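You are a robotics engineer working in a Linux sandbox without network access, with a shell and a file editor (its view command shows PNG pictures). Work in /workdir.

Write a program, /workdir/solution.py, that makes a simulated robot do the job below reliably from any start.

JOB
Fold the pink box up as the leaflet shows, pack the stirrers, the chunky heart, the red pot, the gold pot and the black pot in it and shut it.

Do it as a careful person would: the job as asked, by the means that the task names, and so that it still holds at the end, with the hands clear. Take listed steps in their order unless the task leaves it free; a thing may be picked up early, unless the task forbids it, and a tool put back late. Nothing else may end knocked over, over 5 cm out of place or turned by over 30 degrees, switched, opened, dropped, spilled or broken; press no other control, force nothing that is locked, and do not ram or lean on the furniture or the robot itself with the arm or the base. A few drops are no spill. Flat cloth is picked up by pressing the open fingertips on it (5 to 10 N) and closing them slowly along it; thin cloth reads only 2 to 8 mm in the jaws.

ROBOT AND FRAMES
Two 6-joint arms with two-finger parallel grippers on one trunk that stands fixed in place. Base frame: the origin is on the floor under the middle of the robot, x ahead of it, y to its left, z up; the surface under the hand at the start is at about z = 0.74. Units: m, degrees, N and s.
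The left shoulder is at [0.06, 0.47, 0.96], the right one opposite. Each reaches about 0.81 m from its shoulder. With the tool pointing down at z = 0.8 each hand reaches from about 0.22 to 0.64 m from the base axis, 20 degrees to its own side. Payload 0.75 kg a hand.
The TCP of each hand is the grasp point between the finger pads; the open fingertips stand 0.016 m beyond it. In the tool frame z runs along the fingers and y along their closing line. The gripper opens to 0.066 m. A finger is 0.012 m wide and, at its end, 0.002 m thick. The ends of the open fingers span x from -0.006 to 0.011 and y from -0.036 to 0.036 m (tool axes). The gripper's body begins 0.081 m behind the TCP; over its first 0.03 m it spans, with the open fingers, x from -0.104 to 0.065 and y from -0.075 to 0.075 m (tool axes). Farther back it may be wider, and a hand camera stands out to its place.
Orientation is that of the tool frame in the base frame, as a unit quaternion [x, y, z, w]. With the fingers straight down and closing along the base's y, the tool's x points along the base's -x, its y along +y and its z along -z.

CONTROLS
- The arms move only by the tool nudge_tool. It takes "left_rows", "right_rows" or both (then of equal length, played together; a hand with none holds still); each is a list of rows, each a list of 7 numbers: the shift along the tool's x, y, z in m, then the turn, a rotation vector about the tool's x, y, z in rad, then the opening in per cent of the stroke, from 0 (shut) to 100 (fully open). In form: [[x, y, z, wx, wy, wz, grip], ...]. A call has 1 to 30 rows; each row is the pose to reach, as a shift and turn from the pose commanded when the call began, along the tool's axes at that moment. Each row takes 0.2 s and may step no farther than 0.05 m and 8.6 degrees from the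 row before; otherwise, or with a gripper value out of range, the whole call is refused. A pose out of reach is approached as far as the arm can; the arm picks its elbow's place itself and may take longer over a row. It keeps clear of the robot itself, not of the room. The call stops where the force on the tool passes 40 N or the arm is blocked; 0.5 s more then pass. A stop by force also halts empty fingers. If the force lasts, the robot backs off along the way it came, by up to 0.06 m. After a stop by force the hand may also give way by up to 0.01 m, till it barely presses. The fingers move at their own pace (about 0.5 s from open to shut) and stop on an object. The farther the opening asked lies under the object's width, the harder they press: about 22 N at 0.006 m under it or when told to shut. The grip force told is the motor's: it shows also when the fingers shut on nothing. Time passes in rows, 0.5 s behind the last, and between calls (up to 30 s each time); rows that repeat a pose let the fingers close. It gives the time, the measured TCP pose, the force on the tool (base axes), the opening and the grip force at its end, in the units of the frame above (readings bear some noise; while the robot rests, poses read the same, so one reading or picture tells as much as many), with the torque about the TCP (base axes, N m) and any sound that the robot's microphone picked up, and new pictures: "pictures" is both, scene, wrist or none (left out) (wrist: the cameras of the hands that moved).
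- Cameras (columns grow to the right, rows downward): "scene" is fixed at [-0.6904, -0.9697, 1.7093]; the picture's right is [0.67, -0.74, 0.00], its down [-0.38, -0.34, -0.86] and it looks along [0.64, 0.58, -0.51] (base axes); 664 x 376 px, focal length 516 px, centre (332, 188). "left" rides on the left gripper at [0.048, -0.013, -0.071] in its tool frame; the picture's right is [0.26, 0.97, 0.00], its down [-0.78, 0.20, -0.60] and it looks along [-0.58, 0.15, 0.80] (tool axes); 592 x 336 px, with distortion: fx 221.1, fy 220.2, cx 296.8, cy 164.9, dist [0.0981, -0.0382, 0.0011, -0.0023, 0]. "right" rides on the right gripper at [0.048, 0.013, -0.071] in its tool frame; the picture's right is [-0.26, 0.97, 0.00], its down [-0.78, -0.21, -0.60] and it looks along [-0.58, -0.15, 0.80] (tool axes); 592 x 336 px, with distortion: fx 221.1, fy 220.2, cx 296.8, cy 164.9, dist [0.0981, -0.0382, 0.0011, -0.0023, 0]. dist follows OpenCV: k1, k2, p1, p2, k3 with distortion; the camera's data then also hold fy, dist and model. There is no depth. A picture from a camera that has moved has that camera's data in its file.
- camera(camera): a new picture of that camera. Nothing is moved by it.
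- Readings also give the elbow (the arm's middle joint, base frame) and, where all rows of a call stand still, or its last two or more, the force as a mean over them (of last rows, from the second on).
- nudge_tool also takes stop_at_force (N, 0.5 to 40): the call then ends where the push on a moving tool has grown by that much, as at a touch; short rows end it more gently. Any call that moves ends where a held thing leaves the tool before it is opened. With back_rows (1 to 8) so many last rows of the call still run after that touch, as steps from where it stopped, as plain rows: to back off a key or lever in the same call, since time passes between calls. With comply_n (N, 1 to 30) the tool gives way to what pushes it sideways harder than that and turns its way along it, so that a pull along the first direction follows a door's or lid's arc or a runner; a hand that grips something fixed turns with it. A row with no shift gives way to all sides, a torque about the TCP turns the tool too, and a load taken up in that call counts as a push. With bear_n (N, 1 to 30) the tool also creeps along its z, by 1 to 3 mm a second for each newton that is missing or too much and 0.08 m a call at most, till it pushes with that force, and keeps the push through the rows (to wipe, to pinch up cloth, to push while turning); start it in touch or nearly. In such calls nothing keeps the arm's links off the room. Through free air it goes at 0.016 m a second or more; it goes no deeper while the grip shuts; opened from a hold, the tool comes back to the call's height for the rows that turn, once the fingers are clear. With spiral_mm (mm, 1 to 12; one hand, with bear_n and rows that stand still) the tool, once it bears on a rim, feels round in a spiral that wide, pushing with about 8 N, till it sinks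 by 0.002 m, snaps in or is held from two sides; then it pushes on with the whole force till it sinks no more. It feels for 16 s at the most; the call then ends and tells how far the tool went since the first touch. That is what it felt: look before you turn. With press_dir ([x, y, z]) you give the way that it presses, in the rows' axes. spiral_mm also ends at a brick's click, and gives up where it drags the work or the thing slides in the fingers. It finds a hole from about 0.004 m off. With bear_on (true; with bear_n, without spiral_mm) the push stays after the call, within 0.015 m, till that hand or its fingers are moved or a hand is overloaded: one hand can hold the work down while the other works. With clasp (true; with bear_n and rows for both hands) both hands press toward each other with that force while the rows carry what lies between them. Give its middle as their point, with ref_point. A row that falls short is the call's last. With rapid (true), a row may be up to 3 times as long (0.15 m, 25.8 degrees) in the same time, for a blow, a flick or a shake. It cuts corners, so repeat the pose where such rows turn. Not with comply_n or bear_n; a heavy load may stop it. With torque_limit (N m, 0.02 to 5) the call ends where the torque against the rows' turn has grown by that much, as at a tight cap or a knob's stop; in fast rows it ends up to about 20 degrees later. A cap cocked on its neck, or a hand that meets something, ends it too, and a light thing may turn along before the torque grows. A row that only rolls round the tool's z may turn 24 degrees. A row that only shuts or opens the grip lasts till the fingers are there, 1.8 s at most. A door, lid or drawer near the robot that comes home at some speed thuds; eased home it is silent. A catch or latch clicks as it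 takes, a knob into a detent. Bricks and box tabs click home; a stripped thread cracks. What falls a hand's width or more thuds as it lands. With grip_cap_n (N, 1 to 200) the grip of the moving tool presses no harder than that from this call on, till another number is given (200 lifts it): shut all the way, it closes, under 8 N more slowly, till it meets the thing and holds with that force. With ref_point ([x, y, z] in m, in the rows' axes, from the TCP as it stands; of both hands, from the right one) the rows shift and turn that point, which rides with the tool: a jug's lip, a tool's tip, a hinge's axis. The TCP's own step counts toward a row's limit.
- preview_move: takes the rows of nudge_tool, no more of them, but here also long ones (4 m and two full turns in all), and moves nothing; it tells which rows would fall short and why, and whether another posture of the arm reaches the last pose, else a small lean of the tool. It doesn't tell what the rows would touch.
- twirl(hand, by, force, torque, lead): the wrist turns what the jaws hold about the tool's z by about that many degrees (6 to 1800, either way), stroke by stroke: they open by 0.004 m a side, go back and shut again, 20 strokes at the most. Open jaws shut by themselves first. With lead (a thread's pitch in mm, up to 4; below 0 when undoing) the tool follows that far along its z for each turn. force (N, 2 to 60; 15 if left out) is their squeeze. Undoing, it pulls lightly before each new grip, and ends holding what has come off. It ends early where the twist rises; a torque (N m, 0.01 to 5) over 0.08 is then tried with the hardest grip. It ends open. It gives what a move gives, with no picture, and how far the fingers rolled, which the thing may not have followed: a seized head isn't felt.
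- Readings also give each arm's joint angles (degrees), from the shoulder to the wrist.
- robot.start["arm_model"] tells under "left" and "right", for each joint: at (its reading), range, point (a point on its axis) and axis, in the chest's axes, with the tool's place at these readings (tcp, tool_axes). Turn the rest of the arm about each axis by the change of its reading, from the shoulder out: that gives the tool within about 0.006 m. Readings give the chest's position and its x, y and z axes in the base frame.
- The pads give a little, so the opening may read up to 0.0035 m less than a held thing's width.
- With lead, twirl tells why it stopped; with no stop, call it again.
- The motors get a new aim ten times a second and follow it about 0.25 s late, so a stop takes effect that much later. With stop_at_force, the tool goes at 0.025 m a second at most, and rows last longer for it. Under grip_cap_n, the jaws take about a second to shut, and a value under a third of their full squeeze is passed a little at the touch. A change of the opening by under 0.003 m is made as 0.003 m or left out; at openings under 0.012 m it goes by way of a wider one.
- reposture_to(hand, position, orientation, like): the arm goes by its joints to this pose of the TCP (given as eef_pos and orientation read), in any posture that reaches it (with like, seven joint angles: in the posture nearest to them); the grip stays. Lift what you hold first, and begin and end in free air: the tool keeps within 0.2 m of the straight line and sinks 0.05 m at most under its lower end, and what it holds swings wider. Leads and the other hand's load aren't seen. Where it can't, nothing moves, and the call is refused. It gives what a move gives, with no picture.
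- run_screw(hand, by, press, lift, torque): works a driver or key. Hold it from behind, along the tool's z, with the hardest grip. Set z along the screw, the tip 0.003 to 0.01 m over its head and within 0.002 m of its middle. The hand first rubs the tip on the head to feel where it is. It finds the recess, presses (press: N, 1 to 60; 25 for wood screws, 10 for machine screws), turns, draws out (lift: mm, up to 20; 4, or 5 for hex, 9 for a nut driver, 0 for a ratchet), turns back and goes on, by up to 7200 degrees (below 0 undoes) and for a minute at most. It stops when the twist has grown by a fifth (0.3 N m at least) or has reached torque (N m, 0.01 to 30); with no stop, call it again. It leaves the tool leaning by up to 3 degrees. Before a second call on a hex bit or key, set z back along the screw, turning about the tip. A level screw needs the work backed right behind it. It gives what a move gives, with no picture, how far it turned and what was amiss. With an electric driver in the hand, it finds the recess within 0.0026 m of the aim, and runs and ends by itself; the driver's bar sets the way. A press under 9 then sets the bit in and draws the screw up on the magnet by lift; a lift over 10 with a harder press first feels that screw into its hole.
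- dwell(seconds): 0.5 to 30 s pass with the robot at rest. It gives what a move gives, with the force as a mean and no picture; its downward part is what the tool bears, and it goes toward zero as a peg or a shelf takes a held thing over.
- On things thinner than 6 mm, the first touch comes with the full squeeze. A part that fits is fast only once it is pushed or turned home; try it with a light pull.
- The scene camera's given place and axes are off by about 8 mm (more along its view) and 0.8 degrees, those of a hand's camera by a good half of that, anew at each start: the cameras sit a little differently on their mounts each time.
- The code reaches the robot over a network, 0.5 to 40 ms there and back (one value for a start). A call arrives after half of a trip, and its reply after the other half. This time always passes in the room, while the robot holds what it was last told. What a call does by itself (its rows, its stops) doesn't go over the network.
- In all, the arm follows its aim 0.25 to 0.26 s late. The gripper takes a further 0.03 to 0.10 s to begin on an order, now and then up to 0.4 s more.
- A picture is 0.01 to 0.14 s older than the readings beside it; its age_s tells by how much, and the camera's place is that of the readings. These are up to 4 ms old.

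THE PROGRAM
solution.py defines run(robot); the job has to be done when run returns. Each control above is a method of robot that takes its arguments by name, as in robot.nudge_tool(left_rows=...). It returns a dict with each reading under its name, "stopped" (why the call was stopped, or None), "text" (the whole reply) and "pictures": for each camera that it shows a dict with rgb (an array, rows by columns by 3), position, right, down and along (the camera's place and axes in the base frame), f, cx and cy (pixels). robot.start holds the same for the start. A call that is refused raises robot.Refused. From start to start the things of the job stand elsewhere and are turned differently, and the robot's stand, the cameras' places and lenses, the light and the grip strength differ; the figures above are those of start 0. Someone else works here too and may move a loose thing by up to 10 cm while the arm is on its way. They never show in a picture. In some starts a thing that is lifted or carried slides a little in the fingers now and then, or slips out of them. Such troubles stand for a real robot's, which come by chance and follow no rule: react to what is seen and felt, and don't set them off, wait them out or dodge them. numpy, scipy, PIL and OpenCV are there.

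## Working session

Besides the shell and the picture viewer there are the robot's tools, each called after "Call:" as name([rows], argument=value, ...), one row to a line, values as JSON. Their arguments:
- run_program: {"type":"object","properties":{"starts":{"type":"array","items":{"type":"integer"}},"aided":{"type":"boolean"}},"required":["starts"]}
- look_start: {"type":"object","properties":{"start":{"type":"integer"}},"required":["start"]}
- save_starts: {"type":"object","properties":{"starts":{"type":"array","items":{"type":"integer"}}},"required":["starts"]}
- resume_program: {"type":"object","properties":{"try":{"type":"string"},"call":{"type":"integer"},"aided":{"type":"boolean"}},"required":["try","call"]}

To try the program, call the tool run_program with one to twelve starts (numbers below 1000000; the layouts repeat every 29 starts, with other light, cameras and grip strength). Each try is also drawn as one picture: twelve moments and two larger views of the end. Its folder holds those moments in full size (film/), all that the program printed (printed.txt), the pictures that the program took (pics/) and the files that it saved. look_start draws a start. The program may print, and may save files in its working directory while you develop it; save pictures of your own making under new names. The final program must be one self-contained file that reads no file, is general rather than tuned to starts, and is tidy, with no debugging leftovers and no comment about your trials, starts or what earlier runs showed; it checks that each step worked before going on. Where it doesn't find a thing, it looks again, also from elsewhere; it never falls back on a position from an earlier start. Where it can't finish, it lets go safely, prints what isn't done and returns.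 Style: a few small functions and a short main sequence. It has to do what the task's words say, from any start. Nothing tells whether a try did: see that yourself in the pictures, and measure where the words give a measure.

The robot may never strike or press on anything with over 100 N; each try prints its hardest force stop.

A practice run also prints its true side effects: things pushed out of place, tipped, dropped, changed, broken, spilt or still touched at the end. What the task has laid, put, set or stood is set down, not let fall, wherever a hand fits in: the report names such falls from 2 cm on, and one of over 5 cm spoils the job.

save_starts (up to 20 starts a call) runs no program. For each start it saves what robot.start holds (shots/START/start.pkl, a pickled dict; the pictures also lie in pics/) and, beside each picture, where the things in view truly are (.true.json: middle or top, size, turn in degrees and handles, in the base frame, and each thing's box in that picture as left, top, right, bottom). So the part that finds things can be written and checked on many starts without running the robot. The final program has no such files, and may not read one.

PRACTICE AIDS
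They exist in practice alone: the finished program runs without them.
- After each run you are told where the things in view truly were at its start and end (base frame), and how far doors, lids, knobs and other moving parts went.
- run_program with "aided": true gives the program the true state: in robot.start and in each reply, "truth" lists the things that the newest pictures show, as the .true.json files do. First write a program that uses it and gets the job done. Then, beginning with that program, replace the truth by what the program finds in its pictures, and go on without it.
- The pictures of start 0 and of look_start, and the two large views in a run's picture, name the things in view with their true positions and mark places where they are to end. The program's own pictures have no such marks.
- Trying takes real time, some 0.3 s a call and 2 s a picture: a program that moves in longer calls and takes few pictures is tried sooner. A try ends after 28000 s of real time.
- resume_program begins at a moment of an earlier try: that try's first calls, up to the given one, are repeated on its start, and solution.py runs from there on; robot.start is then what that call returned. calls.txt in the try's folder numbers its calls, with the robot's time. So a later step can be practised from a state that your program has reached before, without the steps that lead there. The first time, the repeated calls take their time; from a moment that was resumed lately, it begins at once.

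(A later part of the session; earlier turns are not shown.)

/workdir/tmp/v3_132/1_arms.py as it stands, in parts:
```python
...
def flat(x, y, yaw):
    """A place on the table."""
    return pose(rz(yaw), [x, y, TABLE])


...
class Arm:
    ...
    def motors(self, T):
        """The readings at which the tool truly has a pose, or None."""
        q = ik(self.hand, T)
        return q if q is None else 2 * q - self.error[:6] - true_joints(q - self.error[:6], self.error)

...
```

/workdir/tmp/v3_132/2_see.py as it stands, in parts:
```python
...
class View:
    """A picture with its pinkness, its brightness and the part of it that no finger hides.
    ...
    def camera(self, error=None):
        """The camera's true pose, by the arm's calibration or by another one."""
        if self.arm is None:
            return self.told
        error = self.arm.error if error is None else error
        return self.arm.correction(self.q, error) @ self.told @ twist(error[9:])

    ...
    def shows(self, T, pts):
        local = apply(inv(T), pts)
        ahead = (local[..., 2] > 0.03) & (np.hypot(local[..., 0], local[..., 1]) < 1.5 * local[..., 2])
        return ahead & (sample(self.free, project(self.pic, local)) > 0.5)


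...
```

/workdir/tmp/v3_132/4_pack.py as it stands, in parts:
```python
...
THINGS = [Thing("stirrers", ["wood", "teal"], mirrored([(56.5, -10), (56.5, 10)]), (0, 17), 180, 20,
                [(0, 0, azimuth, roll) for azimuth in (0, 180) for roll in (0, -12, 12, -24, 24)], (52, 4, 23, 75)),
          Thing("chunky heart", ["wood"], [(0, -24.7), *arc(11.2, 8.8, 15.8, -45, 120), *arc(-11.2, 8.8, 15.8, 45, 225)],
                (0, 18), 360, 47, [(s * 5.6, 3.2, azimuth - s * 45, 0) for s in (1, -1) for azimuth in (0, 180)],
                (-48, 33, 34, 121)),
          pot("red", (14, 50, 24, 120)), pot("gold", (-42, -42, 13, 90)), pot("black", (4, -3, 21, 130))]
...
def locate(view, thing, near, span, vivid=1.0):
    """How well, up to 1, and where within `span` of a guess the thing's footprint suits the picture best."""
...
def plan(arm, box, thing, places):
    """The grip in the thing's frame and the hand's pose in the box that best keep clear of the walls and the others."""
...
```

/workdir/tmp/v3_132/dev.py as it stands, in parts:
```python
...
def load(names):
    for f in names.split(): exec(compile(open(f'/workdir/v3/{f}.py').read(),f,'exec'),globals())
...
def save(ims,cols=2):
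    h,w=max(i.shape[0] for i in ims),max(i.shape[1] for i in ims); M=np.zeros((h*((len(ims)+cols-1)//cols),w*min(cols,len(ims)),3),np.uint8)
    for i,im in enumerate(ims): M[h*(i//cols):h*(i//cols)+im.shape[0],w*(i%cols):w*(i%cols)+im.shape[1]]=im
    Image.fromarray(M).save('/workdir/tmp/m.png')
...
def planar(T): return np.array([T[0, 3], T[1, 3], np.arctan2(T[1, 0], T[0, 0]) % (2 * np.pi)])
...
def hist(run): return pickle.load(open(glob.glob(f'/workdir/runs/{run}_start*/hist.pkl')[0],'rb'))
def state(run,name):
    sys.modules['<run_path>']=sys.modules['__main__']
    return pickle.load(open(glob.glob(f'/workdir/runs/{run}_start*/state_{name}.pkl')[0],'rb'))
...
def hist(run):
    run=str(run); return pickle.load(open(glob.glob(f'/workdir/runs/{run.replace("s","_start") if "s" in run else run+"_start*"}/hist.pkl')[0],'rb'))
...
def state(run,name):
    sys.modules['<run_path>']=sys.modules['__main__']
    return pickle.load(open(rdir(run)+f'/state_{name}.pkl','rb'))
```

```bash
cd /workdir && cat > tmp/bp2.py <<'E'
exec(open('/workdir/v3/dev.py').read())
d='/workdir/runs/133_start551009/pics/'
fs=sorted(glob.glob(d+'*_left.png')); ims=[]
n0,rig,box,_=state('134s551009','pack_things')
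arm=rig.left
print(arm.error, arm.balance, planar(box.place))
black=THINGS[-1]
for f in fs:
    n=int(os.path.basename(f)[:3])
    if n<770: continue
    j=json.load(open(f[:-4]+'.json')); j['rgb']=np.array(Image.open(f).convert('RGB'))
    v=View(j); 
    cam=v.camera()
    ok=v.shows(cam,np.array([[0.70,0.19,0.76]]))[0]
    out=[]
    if ok:
        for vivid in (1,0.65,1.3,1.6):
            s,p=locate(v,black,flat(0.68,0.19,0),0.07,vivid); out.append((round(float(s),2),(p[:2,3]*1e3).round().astype(int).tolist()))
    print(n,cam[:3,3].round(3),ok,out)
E
python3 tmp/bp2.py; sed -n '/^79[0-9]/,$p' runs/133_start551009/calls.txt | cut -c1-150 | head -140
```

```text
[-0.0018 -0.0093  0.0109  0.0296 -0.0317 -0.0017  0.007  -0.0025 -0.0045 -0.0041 -0.003  -0.0043 -0.0064 -0.0012 -0.0049] [1.0215 1.     0.9778] [ 0.3738 -0.0681  3.1464]
770 [0.247 0.099 0.97 ] True [(0.78, [643, 199]), (0.64, [643, 197]), (0.7, [641, 199]), (0.34, [635, 197])]
772 [0.293 0.015 1.003] False []
775 [0.246 0.099 0.97 ] True [(0.75, [643, 197]), (0.62, [643, 195]), (0.67, [643, 198]), (0.37, [645, 198])]
777 [0.216 0.396 1.005] True [(0.67, [623, 223]), (0.41, [620, 226]), (0.7, [621, 223]), (0.51, [619, 223])]
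779 [0.376 0.405 0.91 ] False []
781 [0.367 0.385 0.856] False []
791 [0.248 0.098 0.971] True [(0.76, [643, 197]), (0.63, [643, 195]), (0.67, [643, 198]), (0.33, [639, 198])]
793 [0.33  0.097 1.002] True [(0.89, [671, 213]), (0.65, [673, 213]), (0.91, [671, 213]), (0.11, [669, 212])]
795 [0.249 0.1   0.97 ] True [(0.82, [643, 197]), (0.64, [644, 197]), (0.71, [642, 196]), (0.38, [637, 195])]
797 [0.522 0.264 1.002] True [(0.8, [651, 219]), (0.59, [651, 216]), (0.87, [651, 218]), (0.8, [651, 218])]
799 [0.559 0.242 0.894] True [(0.86, [652, 212]), (0.74, [653, 211]), (0.79, [653, 211]), (0.52, [653, 211])]
801 [0.589 0.224 0.85 ] True [(0.78, [708, 199]), (0.42, [724, 243]), (0.79, [707, 199]), (0.41, [748, 253])]
807 [0.246 0.099 0.971] True [(0.26, [694, 167]), (0.33, [695, 166]), (0.22, [701, 185]), (0.2, [702, 185])]
809 [0.523 0.264 1.003] True [(0.5, [707, 217]), (0.43, [707, 224]), (0.59, [708, 209]), (0.71, [708, 208])]
811 [0.587 0.353 1.004] True [(0.42, [666, 175]), (0.42, [663, 177]), (0.7, [712, 206]), (0.79, [712, 206])]
813 [0.276 0.273 1.003] True [(0.5, [705, 202]), (0.44, [683, 216]), (0.71, [706, 200]), (0.72, [704, 200])]
816 [0.404 0.278 1.002] True [(0.49, [703, 207]), (0.47, [691, 221]), (0.63, [702, 205]), (0.73, [701, 205])]
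818 [0.239 0.394 1.004] True [(0.64, [673, 215]), (0.48, [649, 236]), (0.7, [674, 215]), (0.56, [673, 215])]
820 [0.255 0.166 1.004] True [(0.33, [730, 199]), (0.33, [728, 201]), (0.35, [730, 197]), (0.23, [738, 160])]
822 [0.396 0.165 1.003] True [(0.49, [636, 180]), (0.48, [633, 180]), (0.48, [637, 180]), (0.5, [639, 180])]
824 [0.377 0.413 1.003] True [(0.21, [750, 119]), (0.22, [750, 118]), (0.23, [754, 118]), (0.22, [733, 141])]
826 [0.183 0.32  1.006] True [(0.3, [706, 202]), (0.4, [646, 177]), (0.26, [709, 203]), (0.26, [706, 207])]
828 [0.31  0.052 1.002] True [(0.08, [737, 201]), (0.09, [711, 189]), (0.08, [737, 201]), (0.08, [737, 201])]
830 [0.485 0.31  1.002] True [(0.44, [699, 222]), (0.42, [617, 211]), (0.61, [702, 209]), (0.76, [701, 209])]
832 [0.154 0.465 1.005] True [(0.23, [647, 153]), (0.23, [661, 141]), (0.23, [621, 173]), (0.22, [635, 165])]
839 [0.275 0.273 1.003] True [(0.49, [705, 203]), (0.42, [682, 216]), (0.72, [706, 200]), (0.77, [704, 201])]
841 [0.404 0.278 1.003] True [(0.49, [702, 207]), (0.46, [690, 222]), (0.66, [702, 205]), (0.77, [701, 205])]
843 [0.238 0.393 1.006] True [(0.64, [675, 215]), (0.48, [651, 239]), (0.7, [675, 215]), (0.53, [674, 216])]
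845 [0.254 0.165 1.004] True [(0.34, [731, 199]), (0.34, [729, 201]), (0.36, [733, 197]), (0.24, [627, 142])]
847 [0.395 0.164 1.002] True [(0.48, [634, 177]), (0.47, [631, 177]), (0.48, [636, 177]), (0.49, [636, 177])]
849 [0.377 0.411 1.004] True [(0.24, [749, 223]), (0.22, [739, 125]), (0.22, [740, 128]), (0.22, [733, 137])]
851 [0.183 0.319 1.005] True [(0.28, [707, 202]), (0.4, [649, 176]), (0.25, [705, 204]), (0.26, [708, 204])]
853 [0.308 0.051 1.003] False []
855 [0.276 0.274 1.004] True [(0.52, [704, 203]), (0.44, [681, 217]), (0.66, [705, 200]), (0.73, [703, 201])]
857 [0.405 0.279 1.003] True [(0.51, [674, 178]), (0.43, [690, 222]), (0.65, [703, 204]), (0.75, [702, 204])]
859 [0.238 0.395 1.005] True [(0.67, [673, 216]), (0.52, [648, 239]), (0.68, [674, 216]), (0.59, [673, 216])]
862 [0.254 0.167 1.004] True [(0.31, [730, 199]), (0.31, [728, 201]), (0.32, [733, 198]), (0.23, [670, 153])]
864 [0.396 0.164 1.003] True [(0.48, [636, 177]), (0.47, [633, 177]), (0.48, [638, 177]), (0.49, [639, 177])]
866 [0.378 0.412 1.003] True [(0.22, [750, 225]), (0.22, [750, 117]), (0.22, [743, 226]), (0.21, [738, 135])]
868 [0.183 0.318 1.005] True [(0.3, [707, 201]), (0.39, [647, 175]), (0.27, [708, 203]), (0.27, [707, 205])]
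870 [0.308 0.052 1.003] False []
872 [0.485 0.31  1.003] True [(0.43, [699, 222]), (0.42, [619, 212]), (0.63, [702, 209]), (0.78, [702, 209])]
874 [0.154 0.466 1.008] True [(0.23, [625, 169]), (0.23, [661, 141]), (0.23, [633, 165]), (0.22, [735, 249])]
876 [0.247 0.1   0.972] True [(0.37, [697, 170]), (0.37, [697, 168]), (0.34, [698, 181]), (0.28, [697, 182])]
878 [0.26  0.064 1.003] False []
880 [0.248 0.099 0.972] True [(0.33, [695, 169]), (0.37, [694, 167]), (0.25, [701, 185]), (0.24, [702, 185])]
882 [0.349 0.029 1.004] False []
884 [0.247 0.098 0.971] True [(0.34, [695, 169]), (0.36, [695, 168]), (0.29, [700, 185]), (0.25, [703, 185])]
886 [0.292 0.014 1.004] False []
888 [0.247 0.098 0.973] True [(0.33, [698, 169]), (0.35, [663, 164]), (0.26, [702, 185]), (0.25, [703, 185])]
890 [0.329 0.099 1.003] True [(0.88, [732, 203]), (0.52, [732, 205]), (0.88, [731, 203]), (0.32, [727, 202])]
892 [0.249 0.1   0.971] True [(0.36, [699, 170]), (0.37, [697, 169]), (0.42, [697, 184]), (0.35, [697, 184])]
894 [0.556 0.27  1.003] True [(0.5, [709, 218]), (0.44, [711, 224]), (0.61, [709, 210]), (0.73, [709, 208])]
896 [0.587 0.368 1.   ] True [(0.46, [667, 176]), (0.42, [659, 180]), (0.75, [710, 208]), (0.78, [711, 208])]
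898 [0.277 0.274 1.002] True [(0.53, [704, 203]), (0.45, [660, 178]), (0.74, [705, 200]), (0.73, [704, 201])]
900 [0.404 0.277 1.003] True [(0.53, [675, 177]), (0.46, [693, 221]), (0.65, [703, 205]), (0.76, [701, 204])]
903 [0.239 0.394 1.005] True [(0.64, [673, 215]), (0.42, [651, 235]), (0.7, [675, 215]), (0.58, [673, 215])]
905 [0.254 0.167 1.003] True [(0.29, [731, 199]), (0.29, [729, 201]), (0.35, [731, 198]), (0.24, [660, 150])]
907 [0.395 0.163 1.002] True [(0.48, [635, 177]), (0.47, [631, 178]), (0.48, [636, 177]), (0.49, [637, 177])]
909 [0.379 0.412 1.004] True [(0.21, [748, 121]), (0.33, [755, 244]), (0.22, [747, 123]), (0.22, [735, 138])]
911 [0.184 0.319 1.006] True [(0.27, [705, 202]), (0.44, [657, 179]), (0.26, [707, 203]), (0.26, [709, 204])]
913 [0.308 0.051 1.004] False []
915 [0.486 0.309 1.004] True [(0.43, [619, 209]), (0.42, [617, 211]), (0.61, [702, 209]), (0.76, [702, 209])]
917 [0.156 0.465 1.007] True [(0.23, [625, 167]), (0.23, [621, 169]), (0.23, [630, 165]), (0.23, [661, 147])]
790 1485.2 s camera
791 1489.5 s nudge_tool
792 1489.5 s camera
793 1492.4 s nudge_tool
794 1492.4 s camera
795 1495.2 s nudge_tool
796 1495.2 s camera
797 1497.9 s nudge_tool
798 1498.0 s camera
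799 1502.3 s nudge_tool
800 1502.3 s camera
801 1505.1 s nudge_tool
802 1505.1 s camera
803 1509.5 s nudge_tool
804 1509.5 s camera
805 1513.9 s nudge_tool
806 1513.9 s camera
807 1518.3 s nudge_tool
808 1518.4 s camera
809 1522.8 s nudge_tool
810 1522.8 s camera
811 1527.2 s nudge_tool
812 1527.2 s camera
813 1531.6 s nudge_tool
814 1531.6 s camera
815 1535.6 s nudge_tool
816 1535.7 s camera
817 1540.0 s nudge_tool
818 1540.1 s camera
819 1544.0 s nudge_tool
820 1544.1 s camera
821 1548.6 s nudge_tool
822 1548.6 s camera
823 1552.5 s nudge_tool
824 1552.6 s camera
825 1557.0 s nudge_tool
826 1557.0 s camera
827 1561.1 s nudge_tool
828 1561.1 s camera
829 1565.3 s nudge_tool
830 1565.3 s camera
831 1569.3 s nudge_tool
832 1569.3 s camera
833 1572.1 s nudge_tool
834 1572.1 s camera
835 1576.4 s nudge_tool
836 1576.5 s camera
837 1579.1 s nudge_tool
838 1579.2 s camera
839 1582.0 s nudge_tool
840 1582.0 s camera
841 1586.4 s nudge_tool
842 1586.4 s camera
843 1589.2 s nudge_tool
844 1589.2 s camera
845 1593.6 s nudge_tool
846 1593.6 s camera
847 1598.0 s nudge_tool
848 1598.0 s camera
849 1602.5 s nudge_tool
850 1602.5 s camera
851 1606.9 s nudge_tool
852 1606.9 s camera
853 1611.3 s nudge_tool
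854 1611.3 s camera
855 1612.7 s reposture_to
856 1613.5 s reposture_to
857 1614.4 s nudge_tool
858 1615.3 s nudge_tool
859 1617.5 s nudge_tool
```

```bash
cd /workdir && sed -n 1,330p v3/2_see.py
```

```text
# --------------------------------------------------------------------------------------------------- the box's shape

CARD = 0.0026
SIDE = {1: "right", -1: "left"}
END = {1: "back", -1: "front"}


def mirrored(half):
    return half + [(-x, y) for x, y in half[::-1]]


def design():
    """Each panel's parent and its outline in the flat blank (mm), whose first and last corner lie on the crease."""
    inner = [(93.6, -144.4), (91.6, -193.8), (70, -193.8), (66, -196.7), (38, -196.7), (34, -193.8)]
    wing = [(92.4, 141.7), (111.2, 153), (124.4, 170.3), (135.2, 191.5), (135.2, 278), (92.4, 294.8)]
    wall = [(96.5, -83.2), (147.7, -83.2), (147.7, 83.2), (96.5, 83.2)]
    ear = [(100, 83.2), (100, 142.7), (135.7, 142.7), (145.8, 122.8), (145.8, 83.2)]
    panels = {"base": (None, mirrored([(96.5, 86.5), (96.5, -86.5)])),
              "front wall": ("base", mirrored([(97.5, -86.5), (97.5, -137.5)])),
              "wall top": ("front wall", mirrored([(95.5, -137.5), (95.5, -144.4)])),
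              "inner wall": ("wall top", mirrored(inner)),
              "back wall": ("base", mirrored([(96.3, 86.5), (96.3, 137.7)])),
              "lid": ("back wall", mirrored([(92.4, 137.7), (92.4, 300.5)])),
              "lid flap": ("lid", mirrored([(87.7, 300.5), (75.6, 344.1)]))}
    for s, side in SIDE.items():
        panels[f"{side} lid wing"] = ("lid", [(s * x, y) for x, y in wing])
        panels[f"{side} side"] = ("base", [(s * x, y) for x, y in wall])
        for t, end in END.items():
            panels[f"{side} {end} ear"] = (f"{side} side", [(s * x, t * y) for x, y in ear])
    return panels


class Panel:
    """A panel of the blank, with its crease and with points along its edges."""

    def __init__(self, parent, outline):
        self.parent, self.outline = parent, np.c_[outline, np.zeros(len(outline))] / 1000
        a, b, middle = self.outline[0], self.outline[-1], self.outline.mean(0)
        self.pivot = (a + b) / 2 + Z * CARD / 2
        self.outward = unit(np.cross(Z, b - a))
        self.outward *= np.sign(self.outward @ (middle - a))
        self.width = ((self.outline - a) @ self.outward).max()
        self.points, self.along = along_lines(zip(self.outline, np.roll(self.outline, -1, 0)), 0.004)
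        self.normals = np.cross(self.along, Z)
        self.normals *= np.sign(((self.points - middle) * self.normals).sum(1))[:, None]

    def fold(self, degrees):
        R = rotmat(np.radians(degrees) * np.cross(self.outward, Z))
        return pose(R, self.pivot - R @ self.pivot)


def cell_of(pts):
    """The row and column of points of the flat blank in its map."""
    return np.clip(pts[:, 1] * 2000 + 420, 0, 1139).astype(int), np.clip(pts[:, 0] * 2000 + 320, 0, 639).astype(int)


def blank_map():
    """The number of the panel in each cell of the flat blank, or -1."""
    labels = np.full((1140, 640), -1, np.int16)
    for i, panel in enumerate(PANELS.values()):
        cv2.fillPoly(labels, [np.column_stack(cell_of(panel.outline)[::-1]).astype(np.int32)], i)
    return labels


PANELS = {name: Panel(*entry) for name, entry in design().items()}
BLANK = blank_map()
EDGE_OWNER = np.concatenate([[i] * len(panel.points) for i, panel in enumerate(PANELS.values())])
EDGE_POINTS = np.vstack([panel.points for panel in PANELS.values()])
EDGE_ALONG = np.vstack([panel.along for panel in PANELS.values()])
EDGE_NORMALS = np.vstack([panel.normals for panel in PANELS.values()])
EDGE_IS_CUT = BLANK[cell_of(EDGE_POINTS + 0.0015 * EDGE_NORMALS)] < 0
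IN_DOUBLE_WALL = np.array([name.endswith("front ear") for name in PANELS])


def tray(angles):
    """Where the base lies in the box's frame: on the table, or in the air if the box is "tipped" onto its lid."""
    return PANELS["base"].fold(angles["back wall"]) if angles.get("tipped") else np.eye(4)


def frames(angles):
    """Where each panel lies in the box's frame for the given angles of the creases."""
    found = {None: tray(angles)}
    for name, panel in PANELS.items():
        found[name] = found[panel.parent] @ panel.fold(angles[name]) if angles.get(name) else found[panel.parent]
    return np.array(list(found.values())[1:])


def turned(Ts, vectors):
    return np.einsum("nij,nj->ni", Ts[:, :3, :3], vectors)


def placed(Ts, pts):
    return turned(Ts, pts) + Ts[:, :3, 3]


def surface(angles, spacing):
    """Points spread over the panels, in the box's frame."""
    xs, ys = np.meshgrid(np.arange(-0.144, 0.15, spacing), np.arange(-0.19, 0.345, spacing))
    pts = np.c_[xs.ravel(), ys.ravel(), np.full(xs.size, CARD / 2)]
    owner = BLANK[cell_of(pts)]
    return placed(frames(angles)[owner[owner >= 0]], pts[owner >= 0])


def first_hit(Ts, eye, targets):
    """How far along the rays from the eye, as a share of the way to each target, the box is met."""
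    nearest = np.full(len(targets), np.inf)
    for i, T in enumerate(Ts):
        start, rays = (eye - T[:3, 3]) @ T[:3, :3], (targets - eye) @ T[:3, :3]
        share = (np.clip(start[2], 0, CARD) - start[2]) / (rays[:, 2] + 1e-12)
        hit = (share > 0) & (BLANK[cell_of(start + share[:, None] * rays)] == i)
        nearest[hit] = np.minimum(nearest[hit], share[hit])
    return nearest


def visible_edges(Ts, eye, pixel):
    """The edge points at which the eye sees pink beside a cut face or the background; `pixel` is a pixel's angle.

    Gives their panels, their places in the blank, and the ways along them and from the pink side across them."""
    owner, upper = np.tile(EDGE_OWNER, 2), np.repeat([1.0, -1.0], len(EDGE_OWNER))[:, None]
    in_blank = np.tile(EDGE_POINTS, (2, 1)) + (upper > 0) * CARD * Z
    pts, face = placed(Ts[owner], in_blank), Ts[owner, :3, 2] * upper
    along, normal = (turned(Ts[owner], np.tile(vectors, (2, 1))) for vectors in (EDGE_ALONG, EDGE_NORMALS))
    sight = pts - eye
    reach, across = np.linalg.norm(sight, axis=1), np.cross(sight, along)
    across /= np.linalg.norm(across, axis=1, keepdims=True) + 1e-12
    broad = CARD * np.abs((across * face).sum(1)) > pixel * reach
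    on_cut = np.tile(EDGE_IS_CUT, 2) & ((sight * normal).sum(1) < 0) & broad
    across *= np.sign((across * np.where(on_cut[:, None], -face, normal)).sum(1))[:, None]
    pink, close, beyond = (first_hit(Ts, eye, pts + across * (k * pixel * reach)[:, None]) for k in (-3, 0.6, 4))
    outline = ((sight * face).sum(1) < 0) & np.isinf(close) & np.isinf(beyond)
    seen = np.isfinite(pink) & (outline | on_cut & (close > 1 - 0.004 / reach))
    return owner[seen], in_blank[seen], along[seen], across[seen]


# --------------------------------------------------------------------------------------- finding the box in pictures

FINGER = np.array([(-1, 0, 16), (9, 0, 16), (9, 2, 16), (-1, 2, 16), (18, 20, -24),
                   (-25, 0, -50), (26, 0, -50), (28, 36, -50), (-25, 36, -50)]) / 1000
CAMERA_SPREAD = np.array([0.008, 0.008, 0.008, 0.002, 0.002, 0.002])
PINK, BRIGHT_PINK = np.array([1.36, 1.0, 1.0]), 66


def project(pic, pts):
    """The pixels of points given in the camera's frame."""
    z = np.maximum(pts[..., 2], 1e-4)
    x, y = pts[..., 0] / z, pts[..., 1] / z
    if "dist" in pic:
        k1, k2, p1, p2, k3 = pic["dist"]
        r2 = np.minimum(x * x + y * y, 2.6)
        k = 1 + r2 * (k1 + r2 * (k2 + r2 * k3))
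        x, y = x * k + 2 * p1 * x * y + p2 * (r2 + 2 * x * x), y * k + p1 * (r2 + 2 * y * y) + 2 * p2 * x * y
    return np.stack([pic["f"] * x + pic["cx"], pic.get("fy", pic["f"]) * y + pic["cy"]], -1)


def sample(image, xy):
    rows = np.clip(xy, -9, 9999).astype(np.float32).reshape(-1, xy.shape[-2], 2)
    return cv2.remap(image, rows, None, cv2.INTER_LINEAR, borderMode=cv2.BORDER_REPLICATE).reshape(xy.shape[:-1])


class View:
    """A picture with its pinkness, its brightness and the part of it that no finger hides.

    Where the red is overexposed and the other colours may be the card's, the pinkness is that of brightly lit card."""

    def __init__(self, pic, arm=None):
        self.pic, self.arm, self.told = pic, arm, camera_pose(pic)
        self.rgb = (pic["rgb"] * (arm.balance if arm else 1)).astype(np.float32)
        r, g, b = np.moveaxis(self.rgb, 2, 0)
        raw = pic["rgb"].astype(np.float32)
        self.burnt, self.white = np.clip((raw[..., 0] - 240) / 12, 0, 1), np.clip((raw[..., 1] - 244) / 8, 0, 1)
        b = np.where(raw[..., 2] > 250, np.maximum(b, g), b)
        r = r + self.burnt * np.maximum(g + BRIGHT_PINK - 4 * np.maximum(g - b - 5, 0) - r, 0)
        self.pink, self.value = np.minimum(r - g, 1.5 * (r + b - 2 * g)), self.rgb.max(2)
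        free = np.ones(r.shape, np.uint8)
        if arm is not None:
            self.q = arm.q
            for side in (1, -1):
                corners = (FINGER + Y * arm.gap / 2) * [1, side, 1]
                edges = np.vstack([np.linspace(a, b, 6) for a in corners for b in corners])
                hull = cv2.convexHull(self.pixels(arm.mount @ twist(arm.error[9:]), edges).astype(np.int32))
                cv2.fillConvexPoly(free, hull, 0)
        self.free = cv2.erode(free, np.ones((7, 7), np.uint8), borderValue=0).astype(np.float32)

    def camera(self, error=None):
        """The camera's true pose, by the arm's calibration or by another one."""
        if self.arm is None:
            return self.told
        error = self.arm.error if error is None else error
        return self.arm.correction(self.q, error) @ self.told @ twist(error[9:])

    def pixels(self, T, pts):
        return project(self.pic, apply(inv(T), pts))

    def shows(self, T, pts):
        local = apply(inv(T), pts)
        ahead = (local[..., 2] > 0.03) & (np.hypot(local[..., 0], local[..., 1]) < 1.5 * local[..., 2])
        return ahead & (sample(self.free, project(self.pic, local)) > 0.5)


def cross_lines(view, T, pts, along, across, reach):
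    """Lines of pixels across projected edges, their directions and the offsets of their samples."""
    uv = view.pixels(T, pts)
    tangent = view.pixels(T, pts + along * 1e-3) - uv
    normal = tangent[:, ::-1] * [-1, 1] / (np.linalg.norm(tangent, axis=1, keepdims=True) + 1e-9)
    normal *= np.sign(((view.pixels(T, pts + across * 1e-3) - uv) * normal).sum(1))[:, None]
    steps = np.arange(-reach - 4, reach + 4.01, 0.5)
    return uv[:, None] + steps[:, None] * normal[:, None], normal, steps


def peaks(strength, weight, xy):
    """The peak on each line that weighs most, to a fraction of a pixel, and whether there is one."""
    score = weight * ((strength >= np.roll(strength, 1, 1)) & (strength > np.roll(strength, -1, 1)))
    i, k = score.argmax(1).clip(1, strength.shape[1] - 2), np.arange(len(xy))
    a, b, c = strength[k, i - 1], strength[k, i], strength[k, i + 1]
    shift = np.clip(0.5 * (a - c) / np.minimum(a - 2 * b + c, -1e-6), -1, 1)
    return xy[k, i] + shift[:, None] * (xy[k, i + 1] - xy[k, i]), score[k, i] > 0


class Match:
    """The box's edges as they are found within `reach` pixels of where a camera at T in its frame expects them."""

    def __init__(self, view, T, angles, reach):
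        Ts = frames(angles)
        owner, in_blank, along, across = visible_edges(Ts, T[:3, 3], 1 / view.pic["f"])
        pts = placed(Ts[owner], in_blank)
        distinct = np.unique(np.c_[view.pixels(T, pts) // 3, in_blank[:, 2]], axis=0, return_index=True)[1]
        hidden = IN_DOUBLE_WALL[owner] & (angles.get("inner wall", 0) > 75)
        used = np.intersect1d(distinct, np.flatnonzero(view.shows(T, pts) & ~hidden))
        used = used if len(used) else [0]
        xy, self.normal, steps = cross_lines(view, T, pts[used], along[used], across[used], reach)
        pink, value = sample(view.pink, xy), sample(view.value, xy)
        fall, within = -ndimage.gaussian_filter1d(pink, 1.6, axis=1, order=1), np.roll(pink, 4, 1)
        allowed = (within > 0.15 * (np.roll(value, 4, 1) + 20)) & (fall > 0.045 * within)
        allowed &= (sample(view.free, xy) > 0.5) & (np.abs(steps) <= reach)
        weight = allowed * np.minimum(fall / np.maximum(within, 1), 0.12) / (1 + (steps / reach)**2)
        self.found, exists = peaks(fall, weight, xy)
        self.view, self.owner, self.pts = view, owner[used], in_blank[used]
        self.expected = np.sum((value.max(1) >= 70) | (pink.max(1) >= 12))
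        self.keep(exists)

    def keep(self, chosen):
        self.owner, self.pts = self.owner[chosen], self.pts[chosen]
        self.found, self.normal = self.found[chosen], self.normal[chosen]

    def misfit(self, T, angles):
        return ((self.view.pixels(T, placed(frames(angles)[self.owner], self.pts)) - self.found) * self.normal).sum(1)


class Fit:
    """The box's place and creases that suit a picture best, sought from a guess in which some creases are loose.

    `frame` is the place as the arm that looked has to take it, with the errors of its calibration, and `share` the
    part of the expected edges that was found."""

    def __init__(self, view, place, angles, loose=(), reaches=(14, 8, 4, 2.5), slack=1.0):
        names = [name for name in PANELS if name in loose or angles.get(name)]
        spread = np.r_[0.01, 0.01, 0.06, CAMERA_SPREAD * slack, [15 if name in loose else 2 for name in names]]
        camera, x = view.camera(), np.zeros(len(spread))

        def state(x):
            creases = {name: angles.get(name, 0) + change for name, change in zip(names, x[9:])}
            return inv(slid(place, x)) @ camera @ twist(x[3:9]), {**angles, **creases}

        def residuals(x):
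            T, creases = state(x)
            return np.r_[self.match.misfit(T, creases), np.repeat([min(creases[name] + 1, 0) for name in names], 8)]

        for reach in reaches:
            self.match = Match(view, *state(x), reach)
            x = solve(residuals, spread, reach / 5, x, 2)
        T, self.angles = state(x)
        self.match.keep(np.abs(self.match.misfit(T, self.angles)) < 1.0)
        self.place, self.frame = slid(place, x), camera @ inv(T)
        found, expected = len(self.match.owner), self.match.expected
        self.share, self.score = found / (expected + 20), 2 * found - expected - 2 * np.sum((x / spread)**2)


def search(view, near, angles, span):
    """How well, and where within `span` of a guess, the box covers the most pink and the least of other colours."""
    is_pink = view.pink > 0.12 * (view.value + 20)
    evidence = view.free * (1 - view.white) * np.where(is_pink, 1, -1.0 * (view.value > 70))
    evidence = cv2.resize(evidence, None, fx=0.25, fy=0.25, interpolation=cv2.INTER_AREA)
    outlines = [apply(T, panel.outline) for T, panel in zip(frames(angles), PANELS.values())]
    corners, cuts = np.vstack(outlines), np.cumsum([len(outline) for outline in outlines[:-1]])

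    def covered(pixels):
        mask = np.zeros(evidence.shape, np.uint8)
        for outline in np.split(pixels.clip(-2000, 2000).astype(np.int32), cuts):
            cv2.fillPoly(mask, [outline], 1, shift=2)
        return np.vdot(evidence, mask)

    for step, turn, count in ((0.02, 0.1, int(span / 0.02)), (0.005, 0.025, 4)):
        shifts, options = step * np.mgrid[-count:count + 1, -count:count + 1, 0:1].reshape(3, -1).T, []
        for yaw in turn * np.arange(-8, 9):
            T = slid(near, [0, 0, yaw])
            scores = [covered(pixels) for pixels in view.pixels(view.camera(), apply(T, corners) + shifts[:, None])]
            options.append((max(scores), shifted(T, shifts[np.argmax(scores)])))
        score, near = best(options)
    return score / (np.sum(evidence > 0.5) + 1), near


def best(options):
    """The option with the highest score, which is its first entry."""
    return max(options, key=lambda option: option[0])


# --------------------------------------------------------------------------------- calibrating the arms on the blank

FINGER_LINES = np.array([[(-0.8, 32.9, 16), (8.9, 32.9, 15.9)], [(-14.6, 36.5, -24), (-0.8, 32.9, 16)],
                         [(8.9, 35.1, 16), (17.2, 51.5, -24)]]) / 1000
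FINGER_POINTS, FINGER_ALONG = along_lines([*FINGER_LINES, *(FINGER_LINES * [1, -1, 1])], 0.0018)
ARM_SPREAD = np.r_[np.radians([1, 1, 1, 3, 3, 3, 1, 0.7, 0.5, 0.4, 0.4, 0.4]), [0.004] * 3]
# the hand, a spot on the blank, the hand's yaw, pitch and roll, and the camera's distance
SIGHTS = [("right", (0, 0), 0, -8, 0, 0.32), ("right", (0, 0.2), -25, -12, 0, 0.25),
          ("right", (0.02, 0.14), 90, 10, 0, 0.25), ("right", (0.02, -0.02), 120, 15, 15, 0.22),
          ("right", (0, -0.08), 70, 0, -15, 0.2), ("left", (0, -0.1), -75, 0, 0, 0.3),
          ("left", (0, -0.1), -20, 0, -15, 0.25), ("left", (0, -0.13), -80, 0, 0, 0.18),
          ("left", (0, 0), -80, 30, 0, 0.27), ("left", (0.02, -0.12), -135, 5, 15, 0.24),
          ("right", (0.06, 0.1), 40, 25, 0, 0.2)]


class Fingers:
    """The edges of the dark, open fingers in a hand's picture, which tell how its camera sits."""

    def __init__(self, view):
        self.view, self.offset = view, np.zeros(6)
        outward = FINGER_POINTS - np.array([0.004, 0.039, -0.014]) * np.where(FINGER_POINTS[:, 1:2] > 0, 1, [1, -1, 1])
        for reach in (26, 16, 8, 4, 3):
            T = view.arm.mount @ twist(self.offset)
            xy, normal, steps = cross_lines(view, T, FINGER_POINTS, FINGER_ALONG, outward, reach)
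```

```bash
cd /workdir && python3 - <<'E'
exec(open('/workdir/v3/dev.py').read())
d='/workdir/runs/133_start551009/pics/'
ims=[]
for n in (797,801,809,811,816,830):
    f=d+f'{n}_left.png'
    j=json.load(open(f[:-4]+'.json')); j['rgb']=np.array(Image.open(f).convert('RGB'))
    ims.append(j['rgb'])
save(ims,2)
n0,rig,box,_=state('134s551009','pack_things')
arm=rig.left; black=THINGS[-1]
for x in (0.68,0.70,0.71,0.72,0.73,0.74,0.75,0.76):
    try:
        g,p=plan(arm,box,black,{black:flat(x,0.2,0)}); T=flat(x,0.2,0)@g
        print(x,'ok lean',np.degrees(np.arccos(-T[2,2])).round(), np.degrees(arm.motors(T)).round())
    except Trouble as e: print(x,e)
E
```

```text
0.68 ok lean 28.0 [ 23.  66.  42.   3.  47. -10.]
0.7 ok lean 35.0 [ 22.  66.  44.   7.  38. -14.]
0.71 the black pot cannot be reached
0.72 the black pot cannot be reached
0.73 the black pot cannot be reached
0.74 the black pot cannot be reached
0.75 the black pot cannot be reached
0.76 the black pot cannot be reached
```

View /workdir/tmp/m.png

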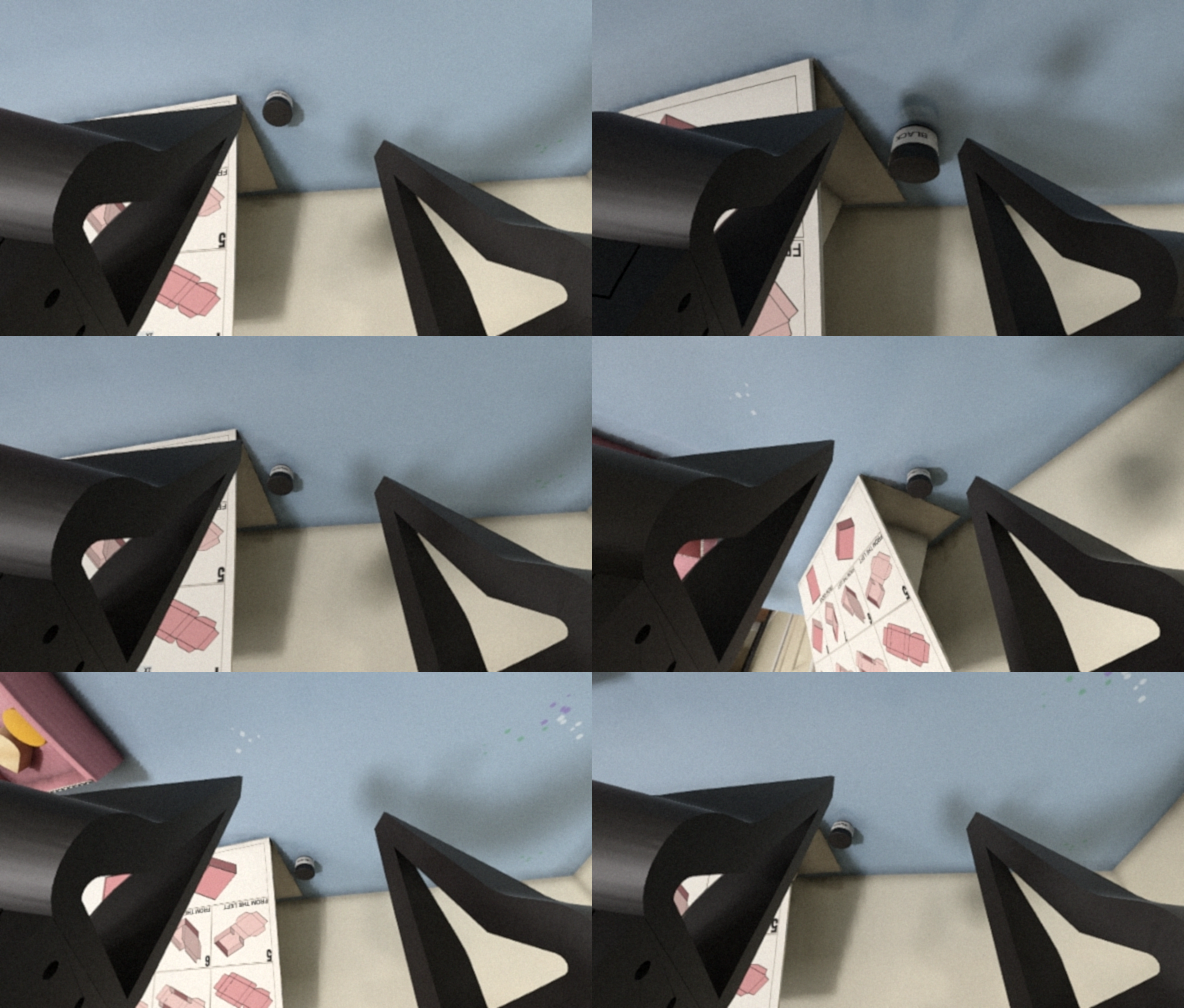

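```bash
cd /workdir && cat > tmp/moved.py <<'E'
exec(open('/workdir/v3/dev.py').read())
import re
names=None; n=0; rs={}
for f in sorted(glob.glob('/workdir/runs/*/hist.pkl')):
    run=f.split('/')[-2]
    if int(run[:3])<80: continue
    try: h=pickle.load(open(f,'rb'))
    except Exception as e: continue
    last={}; packed=False
    for k,c,r in h:
        for t in r.get('truth') or []:
            nm=t['name']
            if 'box' in nm and nm!='pink box': continue
            p=np.array(t['centre'])
            if nm in last and nm!='pink box':
                d=np.linalg.norm(p[:2]-last[nm][1][:2])
                if 0.012<d<0.12 and abs(p[2]-last[nm][1][2])<0.002 and p[2]<0.76 and abs(p[2]-last[nm][2])<0.001:
                    print(run,nm,last[nm][0],k,last[nm][1][:2].round(3),p[:2].round(3),round(d*1e3),'r',np.hypot(*(p[:2]-[.06,.47])).round(3))
            if nm not in last: rs.setdefault(nm,[]).append(np.hypot(*(p[:2]-[.06,.47])))
            last[nm]=(k,p,last[nm][2] if nm in last else p[2])
    n+=len(h)>700
print(n,'full runs')
for nm,v in rs.items(): print(nm,len(v),np.percentile(v,[0,50,90,100]).round(3))
E
python3 tmp/moved.py
```

```text
081_start110 stirrers 608 609 [0.295 0.382] [0.346 0.396] 53 r 0.295
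082_start94 chunky heart 634 635 [0.631 0.252] [0.609 0.298] 51 r 0.575
082_start94 chunky heart 637 638 [0.637 0.279] [0.625 0.292] 18 r 0.592
097_start31 stirrers 607 608 [0.325 0.311] [0.346 0.396] 88 r 0.295
097_start36 chunky heart 636 637 [0.631 0.252] [0.616 0.317] 67 r 0.577
099_start53 stirrers 631 632 [0.348 0.21 ] [0.309 0.161] 63 r 0.397
099_start53 stirrers 633 634 [0.309 0.161] [0.301 0.171] 13 r 0.384
111_start47 stirrers 661 662 [0.283 0.28 ] [0.291 0.225] 56 r 0.337
113_start47 stirrers 669 670 [0.283 0.28 ] [0.291 0.225] 56 r 0.337
114_start47 stirrers 663 664 [0.283 0.28 ] [0.291 0.225] 56 r 0.337
115_start47 stirrers 663 664 [0.283 0.28 ] [0.291 0.225] 56 r 0.337
117_start68 stirrers 649 650 [0.451 0.107] [0.521 0.126] 73 r 0.575
119_start196 stirrers 647 648 [0.599 0.216] [0.652 0.194] 57 r 0.653
119_start207 chunky heart 668 669 [0.371 0.36 ] [0.471 0.368] 100 r 0.423
126_start212 stirrers 665 666 [0.477 0.207] [0.42  0.171] 67 r 0.468
68 full runs
pink box 106 [0.566 0.649 0.711 0.723]
stirrers 106 [0.251 0.516 0.595 0.61 ]
chunky heart 106 [0.251 0.429 0.611 0.683]
red pot 106 [0.3   0.432 0.6   0.668]
gold pot 106 [0.254 0.409 0.593 0.623]
black pot 106 [0.358 0.517 0.613 0.652]
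```

```bash
cd /workdir && cat tmp/ov7.py && cat v3/e_drop.py v3/e_end.py && cat b3.sh && cat v3/devrun.py
```

```text
import os; os.environ['OMP_NUM_THREADS']='1'; os.environ['OPENBLAS_NUM_THREADS']='1'
exec(open('/workdir/v3/dev.py').read()); cv2.setNumThreads(1)
def table(im):
    R,G,B=np.moveaxis(im.astype(float),2,0); blue=(B-R>12)&(B>60)&(G>R); return np.median(B[blue])
def bright(s,gain):
    s=dict(s); s['pic']=dict(s['pic']); s['pic']['rgb']=np.clip(s['pic']['rgb']*gain,0,255).astype(np.uint8)
    if s.get('balance') is None: s['balance']=np.ones(3)
    return s
if __name__=='__main__':
  for run in sys.argv[2:]:
    S=shots(run); base=table(np.array(Image.open(rdir(run)+'/pics/000_left.png').convert('RGB')))
    for level in map(float,sys.argv[1].split(',')):
        gain=level/base if level else 1; res={}
        for i,s in enumerate(S):
            if not s['tag'].startswith('thing'): continue
            th=next(t for t in THINGS if t.name==s['tag'][6:]); tr=s['truth'].get(th.name)
            if not tr: continue
            v=view_of(bright(s,gain)); c=np.array(tr['centre'])
            if not v.shows(v.camera(),c[None])[0]: continue
            near=flat(c[0]+0.01,c[1]-0.01,0)
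            sc,T=locate(v,th,near,0.18 if s['cam'][2,3]>0.98 else 0.03)
            e=np.linalg.norm(T[:2,3]-c[:2])*1e3
            res.setdefault(th.name[:4],[]).append(f"{sc*100:.0f}"+(f"!{i}" if e>12 else ""))
        print(run,int(base),level,'|'.join(k+' '+' '.join(v) for k,v in res.items()),flush=True)
DROPS = {"stirrers": 5, "chunky heart": 3, "red pot": 1, "gold pot": 6, "black pot": 7}
_put_in = put_in
def put_in(rig, thing, grip, put):
    k = DROPS.pop(thing.name, None)
    if k is None: return _put_in(rig, thing, grip, put)
    arm, underside = rig.left, apply(inv(grip), np.c_[thing.outline, np.zeros(len(thing.outline))])
    way = [raised(T, TABLE + CARRY - apply(T, underside)[:, 2].min()) for T in arm.way_to(raised(put, CARRY))]
    rig.go(arm, *way[:k], speed=0.018)
    rig.go(arm, arm.aim, gap=arm.gap + 0.008)
    log("DROPPED", thing.name, (arm.aim[:3, 3] * 1e3).round())
    rig.go(arm, arm.within_reach(raised(arm.aim, 0.09)), speed=0.015)
_put_in, _puts = put_in, [0]
def put_in(rig, thing, grip, put):
    _puts[0] += 1
    if _puts[0] == 1:
        put = shifted(put, [0, SHIFT, 0]) @ pose(p=-0.0 * Z)
        log("BAD PUT", SHIFT)
    _put_in(rig, thing, grip, put)
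    log("    stirrers", TRUTH["stirrers"]["centre"], TRUTH["stirrers"]["tilt"])
SHIFT = 0.046
#!/bin/bash
# usage: b3.sh final | [EXP=file] b3.sh [until-step|-] [RUN(078s20) step]
cd /workdir
if [ "$1" = final ]; then cat v3/[1-5]_*.py | grep -v '# DEV$' > solution.py; python3 -m py_compile solution.py; cp solution.py tmp/final_$(date +%d%H%M).py; exit; fi
R=""; if [ -n "$2" ]; then R=/workdir/runs/${2/s/_start}; fi
{ cat v3/[1-5]_*.py v3/devrun.py; [ -n "$EXP" ] && cat v3/$EXP.py; echo "UNTIL='$1'"; if [ -n "$R" ]; then echo "RESUME='$R/state_$3.pkl'"; grep "SNAP $3" $R/log.txt >&2; else echo "RESUME=None"; fi; } > solution.py
python3 -m py_compile solution.py

# ---------------------------------------------------------------- DEV
import os, traceback, time, pickle
LOGF = []
def log(*a):
    LOGF.append(" ".join(str(x) for x in a))
np.set_printoptions(precision=4, suppress=True, linewidth=200)
TRUTH = {}
class Proxy:
    def __init__(s, robot, n=0):
        s.robot, s.n, s.start, s.Refused, s.last, s.hist, s.short = robot, n, robot.start, robot.Refused, robot.start, [], 0
    def __getattr__(s, name):
        def f(**kw):
            s.n += 1
            r = s.last = getattr(s.robot, name)(**kw)
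            TRUTH.update({x["name"].replace("pink box ", ""): x for x in r.get("truth") or []})
            if r.get("stopped"): log("STOP", s.n, r["stopped"][:90])
            if "out of reach" in r["text"]:
                s.short += 1; log("SHORT", s.n, [l[:150] for l in r["text"].split("\n") if "out of reach" in l])
            if r.get("heard"): log("HEARD", s.n, r["heard"])
            s.hist.append((s.n, name, {k: v for k, v in r.items() if k != "pictures"}))
            return r
        return f
def short(n): return "".join(w[0] for w in n.split()).upper()
LAST = {}
def changes():
    out = []
    for k, x in sorted(TRUTH.items()):
        if "now" in x and abs(x["now"] - LAST.get(k, 0)) > 2.5:
            LAST[k] = x["now"]; out.append(f"{short(k)}={x['now']:.0f}")
    return " ".join(out)
def planar(T): return np.array([T[0, 3], T[1, 3], np.arctan2(T[1, 0], T[0, 0]) % (2 * np.pi)])
def tru(rig, tag="", minor=False):
    b = TRUTH.get("pink box")
    log(f"[{rig.robot.n}]", tag, changes(), f"t{b['tilt']}" if b and b["tilt"] else "")
def tiplog(rig, tag, front):
    if 'lid flap' not in TRUTH: return
    b, l, f = [TRUTH[k]['now'] for k in ('back wall', 'lid', 'lid flap')]
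    log(f"      {tag} finger {rig.left.tip(front)} BW {b:.1f} L {l:.1f} LF {f:.1f} edge {np.round(on_lid(b, l, 0, flap=f), 4)} tip {np.round(on_lid(b, l, 0.0436, flap=f), 4)}")
MIDS = {"pink box": (0, 0), "right side": (122.2, 0), "left side": (-122.2, 0), "front wall": (0, -112), "back wall": (0, 112), "lid": (0, 219), "inner wall": (0, -169), "wall top": (0, -141),
        "right front ear": (122.9, -113), "left front ear": (-122.9, -113), "right back ear": (122.9, 113), "left back ear": (-122.9, 113)}
def true_box(rig):
    t = {x["name"].replace("pink box ", ""): x for x in rig.robot.last.get("truth") or []}
    b = t.get("pink box") or TRUTH.get("pink box")
    if b is None: return None
    ks = [k for k in MIDS if k in t and abs(t[k]["centre"][2] - 0.7412) < 0.002]
    if len(ks) < 3 or "lid" not in ks: return flat(*b["centre"][:2], np.radians(b["yaw"]))
    A = np.array([MIDS[k] for k in ks]) / 1e3; B = np.array([t[k]["centre"][:2] for k in ks])
    a, bb = (A - A.mean(0)) @ [1, 1j], (B - B.mean(0)) @ [1, 1j]
    yaw = np.angle((bb * a.conj()).sum())
    return flat(*(B.mean(0) - rz(yaw)[:2, :2] @ A.mean(0)), yaw)
SHOTS, SWINGS = [], []
def keep(rig, v, tag, **more):
    SHOTS.append(dict(tag=tag, n=rig.robot.n, pic=v.pic, cam=v.camera(), truth=dict(TRUTH), box=true_box(rig), tools=[(a.tool(), a.gap) for a in rig.arms], hand=v.arm.hand if v.arm else "scene", balance=v.arm.balance if v.arm else None, **more))
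def note(box, view, fit, guesses):
    rig = box.rig
    keep(rig, view, "box", place=box.place, angles=dict(box.angles), guesses=guesses)
    T = true_box(rig)
    e = "" if T is None else ((planar(fit.place) - planar(T)) * [1e3, 1e3, 57.3]).round().astype(int)
    bad = " ".join(f"{short(k)}:{a:.0f}/{TRUTH[k]['now']:.0f}" if k in TRUTH else f"{short(k)}:{a:.0f}" for k, a in fit.angles.items() if guesses and k in guesses[0] or k in TRUTH and abs(a - TRUTH[k]["now"]) > 6)
    changes()
    log(f"[{rig.robot.n}] #{len(SHOTS) - 1}{view.arm.hand[0] if view.arm else 's'} {fit.share:.2f}", (planar(fit.place) * [1e3, 1e3, 57.3]).round().astype(int), e, bad)
def noted(rig, view, thing, seen):
    keep(rig, view, "thing " + thing.name)
    out = []
    for t, (sc, T) in seen.items():
        x = TRUTH.get(t.name)
        if t is thing or sc > 0.66 and x and np.linalg.norm(T[:2, 3] - x["centre"][:2]) > 0.02:
            e = "" if x is None else (((T[:2, 3] - x["centre"][:2]) * 1e3).round().astype(int), x["tilt"])
            out.append(f"{t.name[:4]} {sc:.2f} {(T[:2, 3] * 1e3).round().astype(int)} {e}".replace("array", ""))
    log(f"[{rig.robot.n}] #{len(SHOTS) - 1}", *out)
def snapshot(rig, box, name):
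    robot, rig.robot = rig.robot, None
    pickle.dump((robot.n, rig, box, TRUTH), open(f"state_{name}.pkl", "wb"))
    rig.robot = robot
    log("== SNAP", name, robot.n)
def run(robot):
    import sys, types
    mod = sys.modules.setdefault(Arm.__module__, types.ModuleType(Arm.__module__))
    for k, v in list(globals().items()):
        if isinstance(v, type): setattr(mod, k, v)
    t0 = time.time()
    robot = Proxy(robot)
    try:
        names = [s.__name__ for s in STEPS]
        if RESUME:
            robot.n, rig, box, t = pickle.load(open(RESUME, "rb"))
            TRUTH.update(t); changes()
            rig.robot = robot
            for a in rig.arms: a.note(robot.start)
            rig.regain(rig.arms)
            first = names.index(RESUME.split("state_")[1][:-4])
        else:
            rig, first = Rig(robot), 0
            box = Box(rig, calibrate(rig))
        for step in STEPS[first:]:
            snapshot(rig, box, step.__name__)
            if step.__name__ == UNTIL: break
            carry_out(step, rig, box)
        print("ended")
    except Exception:
        log(traceback.format_exc()[-900:]); print(traceback.format_exc()[-70:])
    log("real", round(time.time() - t0), "cpu", round(time.process_time()))
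    open("log.txt", "w").write("\n".join(LOGF) + "\n")
    pickle.dump(SWINGS, open("swings.pkl", "wb")); pickle.dump(robot.hist, open("hist.pkl", "wb")); pickle.dump(SHOTS, open("shots.pkl", "wb"))
def st(rig, frame, tag):
    l, r = rig.arms
    if "wall top" not in TRUTH: return
    T = {k: TRUTH[k]["now"] for k in ("front wall", "wall top", "inner wall", "left side", "right side")}
    log(f"[{rig.robot.n}]", tag, " ".join(f"{short(k)}{v:.0f}" for k, v in T.items()), "t", TRUTH["pink box"]["tilt"], "L", (l.tip(frame) * 1e3).round(), round(l.gap * 1e3, 1), l.squeeze, "R", (r.tip(frame) * 1e3).round(1), r.force[2])

def end(rig, box): pass
STEPS.append(end)

def sl(rig, frame):
    r = rig.right
    T = {k: TRUTH[k]["now"] for k in ("back wall", "lid", "lid flap") if k in TRUTH}
    log(f"[{rig.robot.n}]", " ".join(f"{short(k)}{v:.0f}" for k, v in T.items()), "t", TRUTH["pink box"]["tilt"], "R", (r.tip(frame, -STROKE / 2) * 1e3).round(), r.force.round())
```

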